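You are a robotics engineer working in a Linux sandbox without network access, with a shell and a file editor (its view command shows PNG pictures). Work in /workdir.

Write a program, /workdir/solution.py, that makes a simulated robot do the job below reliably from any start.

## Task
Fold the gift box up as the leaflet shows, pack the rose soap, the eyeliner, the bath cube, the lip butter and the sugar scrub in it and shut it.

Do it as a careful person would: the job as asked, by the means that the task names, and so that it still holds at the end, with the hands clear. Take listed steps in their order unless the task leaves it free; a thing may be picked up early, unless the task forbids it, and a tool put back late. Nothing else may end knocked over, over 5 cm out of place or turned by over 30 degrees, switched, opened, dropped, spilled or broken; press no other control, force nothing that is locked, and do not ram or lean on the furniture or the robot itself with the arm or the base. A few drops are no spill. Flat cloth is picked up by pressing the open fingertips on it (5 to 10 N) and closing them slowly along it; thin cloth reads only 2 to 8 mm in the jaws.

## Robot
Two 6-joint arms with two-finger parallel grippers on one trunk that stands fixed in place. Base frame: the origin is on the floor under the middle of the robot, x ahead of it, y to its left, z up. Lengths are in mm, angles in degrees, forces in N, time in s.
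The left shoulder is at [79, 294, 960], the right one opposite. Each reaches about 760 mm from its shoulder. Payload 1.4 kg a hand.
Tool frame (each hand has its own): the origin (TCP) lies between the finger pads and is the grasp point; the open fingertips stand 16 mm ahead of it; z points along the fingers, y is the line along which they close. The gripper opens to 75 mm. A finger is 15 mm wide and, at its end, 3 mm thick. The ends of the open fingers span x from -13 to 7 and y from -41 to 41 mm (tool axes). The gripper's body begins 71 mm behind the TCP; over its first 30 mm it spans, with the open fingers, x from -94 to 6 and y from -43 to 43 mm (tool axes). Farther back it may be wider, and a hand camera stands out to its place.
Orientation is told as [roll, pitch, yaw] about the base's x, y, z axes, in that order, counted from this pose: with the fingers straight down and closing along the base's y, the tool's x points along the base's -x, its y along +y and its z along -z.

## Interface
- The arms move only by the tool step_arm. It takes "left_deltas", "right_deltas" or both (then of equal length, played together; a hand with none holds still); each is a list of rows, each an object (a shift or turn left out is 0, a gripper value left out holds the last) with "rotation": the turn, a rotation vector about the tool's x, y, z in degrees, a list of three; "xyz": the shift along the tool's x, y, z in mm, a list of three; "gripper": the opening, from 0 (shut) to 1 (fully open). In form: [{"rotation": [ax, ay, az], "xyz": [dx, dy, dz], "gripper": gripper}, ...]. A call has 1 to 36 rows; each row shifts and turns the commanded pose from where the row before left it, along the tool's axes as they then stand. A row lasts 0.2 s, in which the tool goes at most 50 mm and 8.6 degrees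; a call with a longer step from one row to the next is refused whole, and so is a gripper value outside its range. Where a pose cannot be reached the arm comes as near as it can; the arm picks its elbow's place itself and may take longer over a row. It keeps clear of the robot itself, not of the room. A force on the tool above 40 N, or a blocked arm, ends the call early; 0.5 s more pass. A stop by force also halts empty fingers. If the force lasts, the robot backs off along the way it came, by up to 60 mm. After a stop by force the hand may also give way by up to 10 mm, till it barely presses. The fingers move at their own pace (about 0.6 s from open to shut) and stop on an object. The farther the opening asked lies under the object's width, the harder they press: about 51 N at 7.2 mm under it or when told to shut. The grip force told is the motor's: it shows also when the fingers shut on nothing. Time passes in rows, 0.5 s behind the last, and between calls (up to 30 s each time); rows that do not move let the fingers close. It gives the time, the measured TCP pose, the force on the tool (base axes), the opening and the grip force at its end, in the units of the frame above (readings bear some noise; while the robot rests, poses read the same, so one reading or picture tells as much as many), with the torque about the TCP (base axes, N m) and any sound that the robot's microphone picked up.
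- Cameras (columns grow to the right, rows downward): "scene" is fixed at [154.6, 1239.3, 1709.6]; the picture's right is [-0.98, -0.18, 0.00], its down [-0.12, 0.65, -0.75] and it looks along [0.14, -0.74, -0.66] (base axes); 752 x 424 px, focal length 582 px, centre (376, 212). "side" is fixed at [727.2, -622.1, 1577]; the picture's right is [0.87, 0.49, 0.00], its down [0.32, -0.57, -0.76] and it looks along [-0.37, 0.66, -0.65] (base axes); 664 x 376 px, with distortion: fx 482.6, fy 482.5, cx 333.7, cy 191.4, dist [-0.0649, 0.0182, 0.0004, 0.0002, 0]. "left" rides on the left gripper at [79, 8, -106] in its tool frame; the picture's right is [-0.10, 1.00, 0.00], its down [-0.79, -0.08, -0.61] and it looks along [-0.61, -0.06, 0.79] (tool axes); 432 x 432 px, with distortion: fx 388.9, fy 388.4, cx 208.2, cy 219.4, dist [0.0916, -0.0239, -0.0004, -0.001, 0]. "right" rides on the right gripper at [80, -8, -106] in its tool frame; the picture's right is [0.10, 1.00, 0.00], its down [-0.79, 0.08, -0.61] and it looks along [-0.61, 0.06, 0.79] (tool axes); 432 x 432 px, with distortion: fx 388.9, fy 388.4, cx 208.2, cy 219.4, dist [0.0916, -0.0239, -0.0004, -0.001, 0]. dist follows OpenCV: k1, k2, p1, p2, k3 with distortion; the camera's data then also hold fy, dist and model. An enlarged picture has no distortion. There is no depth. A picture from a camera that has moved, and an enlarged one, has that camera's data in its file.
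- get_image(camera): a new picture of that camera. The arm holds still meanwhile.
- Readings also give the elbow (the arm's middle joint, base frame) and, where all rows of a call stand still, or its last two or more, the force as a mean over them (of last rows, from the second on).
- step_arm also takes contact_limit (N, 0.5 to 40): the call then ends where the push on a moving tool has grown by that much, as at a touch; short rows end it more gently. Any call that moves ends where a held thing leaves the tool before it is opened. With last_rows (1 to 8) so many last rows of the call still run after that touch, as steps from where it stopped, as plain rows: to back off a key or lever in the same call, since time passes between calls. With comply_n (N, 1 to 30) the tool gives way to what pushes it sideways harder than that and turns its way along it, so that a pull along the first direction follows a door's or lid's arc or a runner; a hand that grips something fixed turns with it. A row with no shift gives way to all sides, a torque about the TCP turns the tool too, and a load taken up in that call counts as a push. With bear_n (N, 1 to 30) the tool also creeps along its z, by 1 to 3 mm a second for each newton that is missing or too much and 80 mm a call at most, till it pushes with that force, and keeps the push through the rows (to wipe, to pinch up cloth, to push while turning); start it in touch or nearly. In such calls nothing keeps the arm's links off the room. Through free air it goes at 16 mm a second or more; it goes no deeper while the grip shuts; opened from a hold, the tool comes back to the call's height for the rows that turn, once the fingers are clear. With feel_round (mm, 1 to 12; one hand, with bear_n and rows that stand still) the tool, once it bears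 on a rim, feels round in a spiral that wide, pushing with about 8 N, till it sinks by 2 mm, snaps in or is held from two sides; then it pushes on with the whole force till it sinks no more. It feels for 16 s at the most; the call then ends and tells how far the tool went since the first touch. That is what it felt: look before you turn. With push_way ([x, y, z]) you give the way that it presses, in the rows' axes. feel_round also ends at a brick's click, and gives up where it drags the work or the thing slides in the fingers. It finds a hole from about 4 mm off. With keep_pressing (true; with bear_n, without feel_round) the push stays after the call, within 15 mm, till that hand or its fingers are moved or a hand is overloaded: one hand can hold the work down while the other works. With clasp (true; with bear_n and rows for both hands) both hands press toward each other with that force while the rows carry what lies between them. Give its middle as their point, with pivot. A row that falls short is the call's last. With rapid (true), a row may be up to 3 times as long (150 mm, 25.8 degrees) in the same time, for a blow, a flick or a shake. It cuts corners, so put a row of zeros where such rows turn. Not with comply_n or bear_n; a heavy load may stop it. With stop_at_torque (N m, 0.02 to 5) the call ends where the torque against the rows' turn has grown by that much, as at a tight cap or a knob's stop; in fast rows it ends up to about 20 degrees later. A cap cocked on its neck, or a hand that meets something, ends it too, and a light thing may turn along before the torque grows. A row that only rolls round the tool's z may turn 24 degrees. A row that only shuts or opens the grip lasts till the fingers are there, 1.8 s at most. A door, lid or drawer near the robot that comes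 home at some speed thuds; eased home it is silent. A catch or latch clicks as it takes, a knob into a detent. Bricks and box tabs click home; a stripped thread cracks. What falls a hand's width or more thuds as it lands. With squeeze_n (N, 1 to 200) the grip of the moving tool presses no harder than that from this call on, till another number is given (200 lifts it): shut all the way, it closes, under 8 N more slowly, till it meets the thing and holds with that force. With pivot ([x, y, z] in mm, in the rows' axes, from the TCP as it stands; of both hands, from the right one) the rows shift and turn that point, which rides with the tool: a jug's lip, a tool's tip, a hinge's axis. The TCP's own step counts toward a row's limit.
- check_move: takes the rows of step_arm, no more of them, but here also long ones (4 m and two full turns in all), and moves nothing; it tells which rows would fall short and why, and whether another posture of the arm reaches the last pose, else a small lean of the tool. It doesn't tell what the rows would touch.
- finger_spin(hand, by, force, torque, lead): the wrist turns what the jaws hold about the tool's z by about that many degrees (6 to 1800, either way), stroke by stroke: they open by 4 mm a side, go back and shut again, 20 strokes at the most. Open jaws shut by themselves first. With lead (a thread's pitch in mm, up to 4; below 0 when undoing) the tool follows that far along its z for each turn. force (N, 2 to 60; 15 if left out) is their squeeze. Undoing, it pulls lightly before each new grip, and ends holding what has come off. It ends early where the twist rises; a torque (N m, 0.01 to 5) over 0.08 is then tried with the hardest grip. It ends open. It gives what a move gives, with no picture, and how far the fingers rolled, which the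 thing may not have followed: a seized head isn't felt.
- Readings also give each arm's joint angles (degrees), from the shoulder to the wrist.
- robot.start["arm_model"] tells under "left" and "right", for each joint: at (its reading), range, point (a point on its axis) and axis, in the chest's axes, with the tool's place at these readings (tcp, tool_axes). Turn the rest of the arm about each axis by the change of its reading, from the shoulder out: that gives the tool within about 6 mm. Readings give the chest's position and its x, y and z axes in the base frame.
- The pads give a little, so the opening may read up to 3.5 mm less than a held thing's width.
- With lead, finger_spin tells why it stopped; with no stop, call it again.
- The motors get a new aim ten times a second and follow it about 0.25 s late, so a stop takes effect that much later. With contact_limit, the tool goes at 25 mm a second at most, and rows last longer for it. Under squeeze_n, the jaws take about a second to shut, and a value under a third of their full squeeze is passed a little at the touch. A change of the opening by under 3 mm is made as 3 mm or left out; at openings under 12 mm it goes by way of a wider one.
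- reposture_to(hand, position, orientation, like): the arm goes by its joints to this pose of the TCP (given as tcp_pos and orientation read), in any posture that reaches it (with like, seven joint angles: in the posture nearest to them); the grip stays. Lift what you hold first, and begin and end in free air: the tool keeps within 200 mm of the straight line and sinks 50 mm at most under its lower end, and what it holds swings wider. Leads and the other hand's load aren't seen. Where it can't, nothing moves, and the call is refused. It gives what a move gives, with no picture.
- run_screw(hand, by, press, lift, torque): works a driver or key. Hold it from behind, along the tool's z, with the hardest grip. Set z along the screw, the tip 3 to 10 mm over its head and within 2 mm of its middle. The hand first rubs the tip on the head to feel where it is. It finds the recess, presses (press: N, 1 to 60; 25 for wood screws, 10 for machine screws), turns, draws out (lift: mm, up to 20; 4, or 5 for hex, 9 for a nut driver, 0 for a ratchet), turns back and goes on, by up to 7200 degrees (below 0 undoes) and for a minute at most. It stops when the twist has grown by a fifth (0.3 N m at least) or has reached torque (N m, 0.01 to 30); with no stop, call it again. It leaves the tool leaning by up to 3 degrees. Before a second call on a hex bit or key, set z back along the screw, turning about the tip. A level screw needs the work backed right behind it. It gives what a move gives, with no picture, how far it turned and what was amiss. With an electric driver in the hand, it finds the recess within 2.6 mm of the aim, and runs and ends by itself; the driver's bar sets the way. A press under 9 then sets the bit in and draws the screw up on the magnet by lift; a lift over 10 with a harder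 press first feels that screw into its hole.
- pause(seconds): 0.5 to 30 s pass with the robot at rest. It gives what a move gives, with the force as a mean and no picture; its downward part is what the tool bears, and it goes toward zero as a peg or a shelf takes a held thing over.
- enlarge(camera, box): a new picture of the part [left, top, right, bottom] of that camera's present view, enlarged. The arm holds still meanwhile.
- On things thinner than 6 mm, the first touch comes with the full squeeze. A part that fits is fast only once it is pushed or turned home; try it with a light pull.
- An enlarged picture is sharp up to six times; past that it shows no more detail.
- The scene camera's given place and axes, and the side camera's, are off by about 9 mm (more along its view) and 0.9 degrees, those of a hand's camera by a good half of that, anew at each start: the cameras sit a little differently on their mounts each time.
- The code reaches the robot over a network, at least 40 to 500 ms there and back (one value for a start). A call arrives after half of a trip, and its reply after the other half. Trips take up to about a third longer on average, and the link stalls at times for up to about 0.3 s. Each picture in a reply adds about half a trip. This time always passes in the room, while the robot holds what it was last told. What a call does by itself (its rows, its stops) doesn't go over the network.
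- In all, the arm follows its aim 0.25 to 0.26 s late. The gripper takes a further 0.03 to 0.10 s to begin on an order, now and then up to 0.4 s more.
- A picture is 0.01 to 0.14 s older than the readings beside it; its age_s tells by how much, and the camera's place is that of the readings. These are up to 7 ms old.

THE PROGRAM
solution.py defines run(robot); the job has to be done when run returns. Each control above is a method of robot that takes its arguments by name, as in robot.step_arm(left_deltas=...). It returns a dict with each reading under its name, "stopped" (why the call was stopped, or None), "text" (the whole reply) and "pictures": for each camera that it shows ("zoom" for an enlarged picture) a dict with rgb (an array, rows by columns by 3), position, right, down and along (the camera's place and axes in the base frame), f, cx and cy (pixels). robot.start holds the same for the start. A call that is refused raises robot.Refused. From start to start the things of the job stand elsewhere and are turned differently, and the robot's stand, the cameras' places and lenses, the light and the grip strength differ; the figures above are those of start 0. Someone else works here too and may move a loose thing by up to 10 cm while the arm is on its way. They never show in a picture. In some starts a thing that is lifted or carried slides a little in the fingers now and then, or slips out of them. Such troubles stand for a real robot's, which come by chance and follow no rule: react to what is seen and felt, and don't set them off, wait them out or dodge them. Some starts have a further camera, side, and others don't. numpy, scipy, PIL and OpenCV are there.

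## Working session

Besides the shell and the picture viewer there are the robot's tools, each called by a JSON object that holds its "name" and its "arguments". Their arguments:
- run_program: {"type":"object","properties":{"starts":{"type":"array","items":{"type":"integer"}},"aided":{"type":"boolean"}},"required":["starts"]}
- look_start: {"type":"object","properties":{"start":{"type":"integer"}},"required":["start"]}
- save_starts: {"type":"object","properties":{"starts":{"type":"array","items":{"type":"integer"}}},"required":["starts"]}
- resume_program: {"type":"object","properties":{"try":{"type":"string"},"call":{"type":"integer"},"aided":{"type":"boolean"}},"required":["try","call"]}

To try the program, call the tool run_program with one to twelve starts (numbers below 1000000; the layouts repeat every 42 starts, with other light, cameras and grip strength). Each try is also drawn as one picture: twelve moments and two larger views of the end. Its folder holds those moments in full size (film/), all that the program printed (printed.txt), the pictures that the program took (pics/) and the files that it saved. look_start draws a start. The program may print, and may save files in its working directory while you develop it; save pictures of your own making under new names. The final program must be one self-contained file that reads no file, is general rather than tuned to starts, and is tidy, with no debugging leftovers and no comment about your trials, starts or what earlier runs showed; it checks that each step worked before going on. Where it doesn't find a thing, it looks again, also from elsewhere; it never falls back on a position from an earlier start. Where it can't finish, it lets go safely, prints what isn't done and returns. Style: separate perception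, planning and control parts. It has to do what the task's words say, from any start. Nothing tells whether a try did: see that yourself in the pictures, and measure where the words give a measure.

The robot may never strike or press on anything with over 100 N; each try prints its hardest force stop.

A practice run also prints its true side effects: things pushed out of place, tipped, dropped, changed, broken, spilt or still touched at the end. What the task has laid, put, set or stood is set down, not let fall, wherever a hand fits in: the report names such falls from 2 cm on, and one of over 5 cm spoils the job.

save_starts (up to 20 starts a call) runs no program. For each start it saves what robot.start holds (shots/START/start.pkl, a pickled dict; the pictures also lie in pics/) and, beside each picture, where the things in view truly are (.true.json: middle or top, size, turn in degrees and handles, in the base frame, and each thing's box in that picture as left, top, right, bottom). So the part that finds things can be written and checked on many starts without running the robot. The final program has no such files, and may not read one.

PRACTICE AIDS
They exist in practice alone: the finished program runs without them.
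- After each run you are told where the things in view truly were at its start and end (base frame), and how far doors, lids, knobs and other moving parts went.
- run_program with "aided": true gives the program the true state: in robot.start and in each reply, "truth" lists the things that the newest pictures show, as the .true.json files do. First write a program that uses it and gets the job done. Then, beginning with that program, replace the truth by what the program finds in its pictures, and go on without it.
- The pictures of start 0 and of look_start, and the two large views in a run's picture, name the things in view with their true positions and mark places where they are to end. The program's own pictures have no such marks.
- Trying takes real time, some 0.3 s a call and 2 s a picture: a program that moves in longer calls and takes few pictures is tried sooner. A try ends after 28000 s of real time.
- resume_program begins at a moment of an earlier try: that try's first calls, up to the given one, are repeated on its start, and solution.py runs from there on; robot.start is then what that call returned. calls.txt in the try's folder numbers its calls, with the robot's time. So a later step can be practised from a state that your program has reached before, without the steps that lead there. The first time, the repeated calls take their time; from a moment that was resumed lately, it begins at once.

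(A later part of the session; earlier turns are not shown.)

```bash
cd /workdir; for s in 21 18 41; do echo == $s; awk '/MARK fold_lid/{f=1} /MARK raise_back/{print;exit} f' runs/048_start$s/log.txt | grep -v look | cut -c1-200 | head -22; done
```

```text
== 21
MARK fold_lid_flaps 645 t1351 401,142,1 fro=90 inn=90 lbe=86 lfe=90 ls=89 rfe=90 rw=88 top=89 tuc=64
SLIDE [393.1 143.1   1. ] [395.  90.   0.] ('left side',) l at [-82  34  23] z [ 0. -0. -1.] x [ 0.  1. -0.] c1
  insist #650 t1374 l [-83.1 -15.3  23.3] tilt-2.2 F [-1  1  0] w2.5/0 g20 | 399,90,0 T1 fro=90 inn=90 lbe=86 lfe=90 ls=89 rbe=80 rs=89 top=89
  insist #651 t1376 l [-86.1 -14.5  92.1] tilt-1.9 F [ 1  0 -2] w28.5/28 g0 | 399,90,0 fro=90 inn=90 lbe=86 lfe=90 ls=89 rbe=80 rs=89 top=89
SEEN n2 391,90,0 fro=86(-3) inn=90 lbe=86 lfe=88 ls=88 lw=94 rbe=80 rfe=90 rs=86(-3) rw=85 top=93(+4) tuc=64
  mark 654
PLAN 654 13s r at [  0 -20   3] z [ 0.  0. -1.] x [-0.5  0.9  0. ] c2 | l at [  0 311  18] z [-0.  -0.5 -0.9] x [-1. -0.  0.] c0
  move #657 t1392 r [ -2.6 -21.8  11.3] tilt0.1 F [-4 -2  1] w0.0/0 g39 | 399,90,0 fro=90 inn=90 lbe=86 lfe=90 ls=89 rbe=80 rfe=90 rs=89 top=89
  touch #660 t1395 r [  0.8 -19.8   4.2] tilt0.5 F [-3 -4  7] w0.0/0 g39 | 399,90,0 fro=90 inn=90 lbe=86 lfe=90 ls=89 rbe=80 rfe=90 rs=89 top=89
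  insist #661 t1396 r [  1.  -19.3   4.7] tilt0.1 F [ 0  1 23] w0.0/0 g39 | 399,90,0 fro=90 inn=90 lbe=86 lfe=90 ls=89 rbe=80 rfe=90 rs=89 top=89
  insist #665 t1405 l [  1.7 179.1 206. ] tilt15.9 F [ 5 -1 -2] w2.8/0 g13 | 399,90,0 fro=90 inn=97 lfe=90 ls=89 lid=29 rfe=90 rs=89 top=82 tuc=36
  insist #667 t1410 l [  1.9 271.1 127.8] tilt1.5 F [ 3 -1  1] w2.8/0 g14 | 399,90,0 fro=90 inn=97 lfe=90 ls=89 lid=14 rfe=90 rs=89 top=82 tuc=57
  insist #668 t1412 l [  1.5 267.6 186.1] tilt1.3 F [0 0 0] w23.6/24 g0 | 399,90,0 fro=90 inn=97 lbe=86 lfe=90 ls=89 rfe=90 rs=89 top=82 tuc=58
SEEN n6 390,90,0 bac=27 fro=86(-3) inn=90(-6) lbe=86 lfe=89 ls=88 lw=95 rbe=80 rfe=90 rs=86(-2) rw=85 top=93(+10) tuc=62(+4)
WRONG None {'top': np.float64(10.40670447323734), 'inner': np.float64(-6.400000000000006)} [-8.9  0.7  0.1]
  insist #685 t1447 l [  0.5  87.6 179. ] tilt0.2 F [2 2 0] w0.0/0 g35 | 399,90,0 fro=90 inn=97 lfe=90 ls=89 lid=43 rfe=90 rs=89 top=82 tuc=58
  insist #687 t1455 l [ -3.8 263.8  56.4] tilt-0.1 F [-1 -2  1] w0.0/0 g35 | 399,90,0 fro=90 inn=97 lfe=90 ls=89 lid=18 rfe=90 rs=89 top=82 tuc=58
  insist #688 t1457 l [ -3.4 309.5 102.2] tilt0.7 F [-3 -3  0] w0.0/0 g34 | 399,90,0 fro=90 inn=97 lbe=87 lfe=90 ls=89 rfe=90 rs=89 top=82 tuc=58
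  insist #689 t1459 r [  0.2 -20.2  76.8] tilt0.6 F [ 0  0 -1] w0.0/0 g38 | 399,90,0 fro=90 inn=97 lfe=90 ls=89 lid=18 rfe=90 rs=89 top=82 tuc=58
TROUBLE 709 the box can't be made out
SEEN n12 388,95,0 bac=36 fro=87(-3) inn=97 lbe=1(-86) lfe=89 ls=65(-24) lw=95 lid=-2(-20) rbe=80 rfe=90 rs=86(-2) rw=85 top=82 tuc=62(+4)
WRONG the box can't be made out {'left side': np.float64(-24.371575621034793), 'left back ear': np.float64(-85.987404112689), 'lid': np.float64(-19.957788892108805)} [-10.8   5.5   0.4]
== 18
MARK fold_lid_flaps 617 t1162 389,145,4 fro=90 lbe=82 lfe=90 ls=89 lw=94 rw=93 top=88 tuc=64
SLIDE [385.2 142.    3.2] [355.  90.  10.] ('left side',) l at [-82  35  23] z [ 0.  0. -1.] x [0. 1. 0.] c1
  insist #622 t1204 l [-110.7  -21.9   23.8] tilt-3.0 F [-1  4  5] w2.5/0 g14 | 365,100,11 T2 fro=90 inn=91 lbe=82 lfe=90 ls=89 rbe=85 rs=89 top=88
  insist #623 t1206 l [-108.   -24.5   97.8] tilt-2.8 F [ 0  0 -1] w28.4/28 g0 | 365,100,11 fro=90 inn=91 lbe=82 lfe=90 ls=89 rbe=85 rs=89 top=88
SEEN n6 361,97,10 fro=87(-2) inn=90 lbe=81 lfe=90 ls=87 lw=92(-2) rbe=84 rfe=90 rs=86(-3) rw=90 top=90(+2) tuc=61
  mark 634
PLAN 634 85s r at [  0 -45   3] z [ 0.  0. -1.] x [-1.   0.2  0. ] c4 | l at [  0 312  19] z [ 0.  -0.5 -0.9] x [-1.  0. -0.] c0
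  move #637 t1233 r [ -3.9 -42.2  11.3] tilt-0.1 F [-2 -3  1] w0.0/0 g37 | 365,100,11 fro=90 inn=91 lbe=82 lfe=90 ls=89 rbe=85 rfe=90 rs=89 top=88
  touch #642 t1238 r [  0.8 -45.3   4.7] tilt-0.0 F [2 2 9] w0.0/0 g37 | 365,100,11 fro=90 inn=91 lbe=82 lfe=90 ls=89 rbe=85 rfe=90 rs=89 top=88
  insist #643 t1239 r [ -1.2 -44.9   4. ] tilt-0.2 F [ 2  2 22] w0.0/0 g37 | 365,100,11 fro=90 inn=91 lbe=82 lfe=90 ls=89 rbe=85 rfe=90 rs=89 top=88
  insist #647 t1248 l [ -2.1 172.5 211. ] tilt19.4 F [-3  2 -3] w2.5/0 g21 | 365,100,11 fro=90 inn=91 lfe=90 ls=89 lid=25 rfe=90 rs=89 top=88 tuc=40
  insist #649 t1253 l [ -0.2 267.1 135.1] tilt0.9 F [0 1 2] w2.5/0 g22 | 365,100,11 fro=90 inn=91 lfe=90 ls=89 lid=12 rfe=90 rs=89 top=88 tuc=57
  insist #650 t1255 l [ -1.8 259.3 196.2] tilt0.9 F [ 0  1 -2] w23.4/24 g0 | 365,100,11 fro=90 inn=91 lfe=90 ls=89 rbe=86 rfe=90 rs=89 top=88 tuc=61
SEEN n3 360,98,10 bac=21 fro=87(-2) inn=90 lbe=81 lfe=90 ls=87 lw=92 rbe=84 rfe=90 rs=86(-3) rw=91(-2) top=90(+2) tuc=62
  insist #659 t1280 l [ -0.7  88.1 179.9] tilt0.1 F [1 1 0] w0.0/0 g38 | 365,100,11 fro=90 inn=91 lfe=90 ls=89 lid=26 rfe=90 rs=89 top=88 tuc=61
  insist #661 t1288 l [ -1.7 268.4  42.2] tilt0.1 F [-1 -2  1] w0.0/0 g38 | 365,100,11 fro=90 inn=91 lfe=90 ls=89 lid=10 rfe=90 rs=89 top=88 tuc=61
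  insist #662 t1290 l [ -2.4 315.4  84.1] tilt-0.0 F [-2 -3  2] w0.0/0 g39 | 365,100,11 fro=90 inn=91 lfe=90 ls=89 lid=10 rfe=90 rs=89 top=88 tuc=61
  insist #663 t1292 r [ -0.4 -48.2  73. ] tilt-0.0 F [-1  0 -1] w0.0/0 g38 | 365,100,11 fro=90 inn=91 lfe=90 ls=89 lid=10 rfe=90 rs=89 top=88 tuc=61
SEEN n5 386,117,10 bac=36(+6) fro=70(-19) inn=95(+4) lbe=81(-3) lfe=91 ls=122(+33) lw=92 lid=2(-8) rbe=85 rfe=75(-15) rs=111(+22) rw=91(-2) top=90 tuc=62
WRONG None {'left side': np.float64(32.90387640996377), 'front': np.float64(-19.204918991818545), 'right front ear': np.float64(-14.947817659802581), 'back': np.float64(5.575021786151279), 'right side
  mark 675
MARK raise_back 675 t1312 365,100,11 fro=90 inn=91 lfe=90 lw=94 lid=10 rfe=90 rw=93 top=88 tuc=61
== 41
MARK fold_lid_flaps 549 t1138 412,134,3 fro=90 inn=100 lfe=90 ls=89 lw=96 rw=91 top=79 tuc=66
SLIDE [400.3 132.2   3.3] [375.  90.  10.] ('right side',) l at [82 34 23] z [-0.1 -0.  -1. ] x [-0.  1. -0.] c1
  insist #552 t1177 l [52.6  5.6 19.8] tilt-3.5 F [-2  2 -1] w2.8/0 g12 | 390,94,10 T1 inn=100 lbe=87 lfe=90 ls=89 rbe=85 rfe=90 rs=89 top=79
  insist #553 t1179 l [52.2  5.9 87.1] tilt-3.7 F [-2  1  0] w28.8/29 g0 | 390,94,10 fro=90 inn=100 lfe=90 ls=89 rbe=85 rfe=90 rs=89 top=79
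SEEN n2 378,91,9 fro=88 inn=102 lbe=86 lfe=86(-3) ls=87 lw=95 rbe=85 rfe=90 rs=86(-3) rw=87 top=79 tuc=63
  mark 556
PLAN 556 40s r at [  0 -45   3] z [ 0.  0. -1.] x [-1.   0.2  0. ] c4 | l at [  0 311  20] z [ 0.  -0.5 -0.9] x [-1.  0. -0.] c0
  move #559 t1192 r [  2.7 -43.6  14. ] tilt-0.6 F [ 3  2 -1] w0.0/0 g35 | 390,94,10 fro=90 inn=100 lbe=87 lfe=90 ls=89 rbe=85 rfe=90 rs=89 top=79
  touch #562 t1196 r [  0.6 -42.9   6. ] tilt0.2 F [-2 -3  6] w0.0/0 g34 | 390,94,10 fro=90 inn=100 lbe=87 lfe=90 ls=89 rbe=85 rfe=90 rs=89 top=79
  insist #563 t1197 r [  2.1 -43.1   6. ] tilt0.7 F [ 2  2 17] w0.0/0 g35 | 390,94,10 fro=90 inn=100 lbe=87 lfe=90 ls=89 rbe=85 rfe=90 rs=89 top=79
  insist #566 t1206 l [ -0.2 183.  209.1] tilt19.8 F [-2  2 -2] w2.5/0 g16 | 390,94,10 fro=90 inn=100 lfe=90 ls=89 lid=12 rfe=90 rs=89 top=79 tuc=46
  insist #568 t1211 l [ -0.7 273.2 128.5] tilt2.9 F [ 0 -1  2] w2.5/0 g17 | 390,94,10 fro=90 inn=100 lfe=90 ls=89 lid=2 rfe=90 rs=89 top=79 tuc=63
  insist #569 t1213 l [ -0.2 271.7 185.6] tilt2.9 F [-1  0 -2] w23.5/24 g0 | 390,94,10 fro=90 inn=100 lbe=87 lfe=90 ls=89 rfe=90 rs=89 top=79 tuc=64
SEEN n3 376,92,9 bac=19 fro=88 inn=102 lbe=85 lfe=86(-3) ls=87 lw=95 rbe=85 rfe=90 rs=86(-3) rw=89(-2) top=79 tuc=23(-41)
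WRONG None {'tuck': np.float64(-41.13395083037034)} [-13.2  -1.3  -0.1]
  insist #581 t1239 l [ -4.6  89.  179.3] tilt0.5 F [1 1 1] w0.0/0 g36 | 389,93,10 fro=90 inn=100 lfe=90 ls=89 lid=9 rfe=90 rs=89 top=79 tuc=64
  insist #583 t1247 l [ -2.8 270.1  32.3] tilt0.2 F [1 0 2] w0.0/0 g36 | 389,93,10 fro=90 inn=100 lfe=90 ls=89 rfe=90 rs=89 top=79 tuc=64
  insist #584 t1249 l [ -3.2 312.9  77.2] tilt0.5 F [ 1 -1 -2] w0.0/0 g35 | 389,93,10 fro=90 inn=100 lfe=90 ls=89 rfe=90 rs=89 top=79 tuc=64
  insist #585 t1251 r [  5.8 -40.1  83.3] tilt0.5 F [-2 -3  0] w0.0/0 g35 | 389,93,10 fro=90 inn=100 lfe=90 ls=89 rfe=90 rs=89 top=79 tuc=64
SEEN n3 378,92,10 bac=36 fro=88 inn=102 lbe=87 lfe=86(-3) ls=88 lw=95 rbe=85 rfe=91 rs=87(-2) rw=88(-3) top=79 tuc=62
  mark 590
MARK raise_back 590 t1259 389,93,10 bac=35 lbe=87 lfe=90 ls=89 lw=96 rw=91 top=79 tuc=64
```

```bash
cd /workdir; wc -l src/*.py dev2/*.py
```

```text
   205 src/a_geometry.py
   169 src/b_robot.py
   221 src/c_box.py
   214 src/d_views.py
   239 src/e_belief.py
    78 src/f_things.py
   168 src/g_paths.py
   211 src/h_folds.py
   169 src/i_pairs.py
   350 src/j_lid.py
   167 src/k_hands.py
   496 src/m_job.py
     1 dev2/all.py
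    54 dev2/common.py
   104 dev2/harness.py
     9 dev2/mk.py
    21 dev2/x1.py
    22 dev2/x10.py
     5 dev2/x2.py
    31 dev2/x3.py
    10 dev2/x4.py
    11 dev2/x5.py
    14 dev2/x6.py
    34 dev2/x7.py
    16 dev2/x8.py
     8 dev2/x9.py
  3027 total
```

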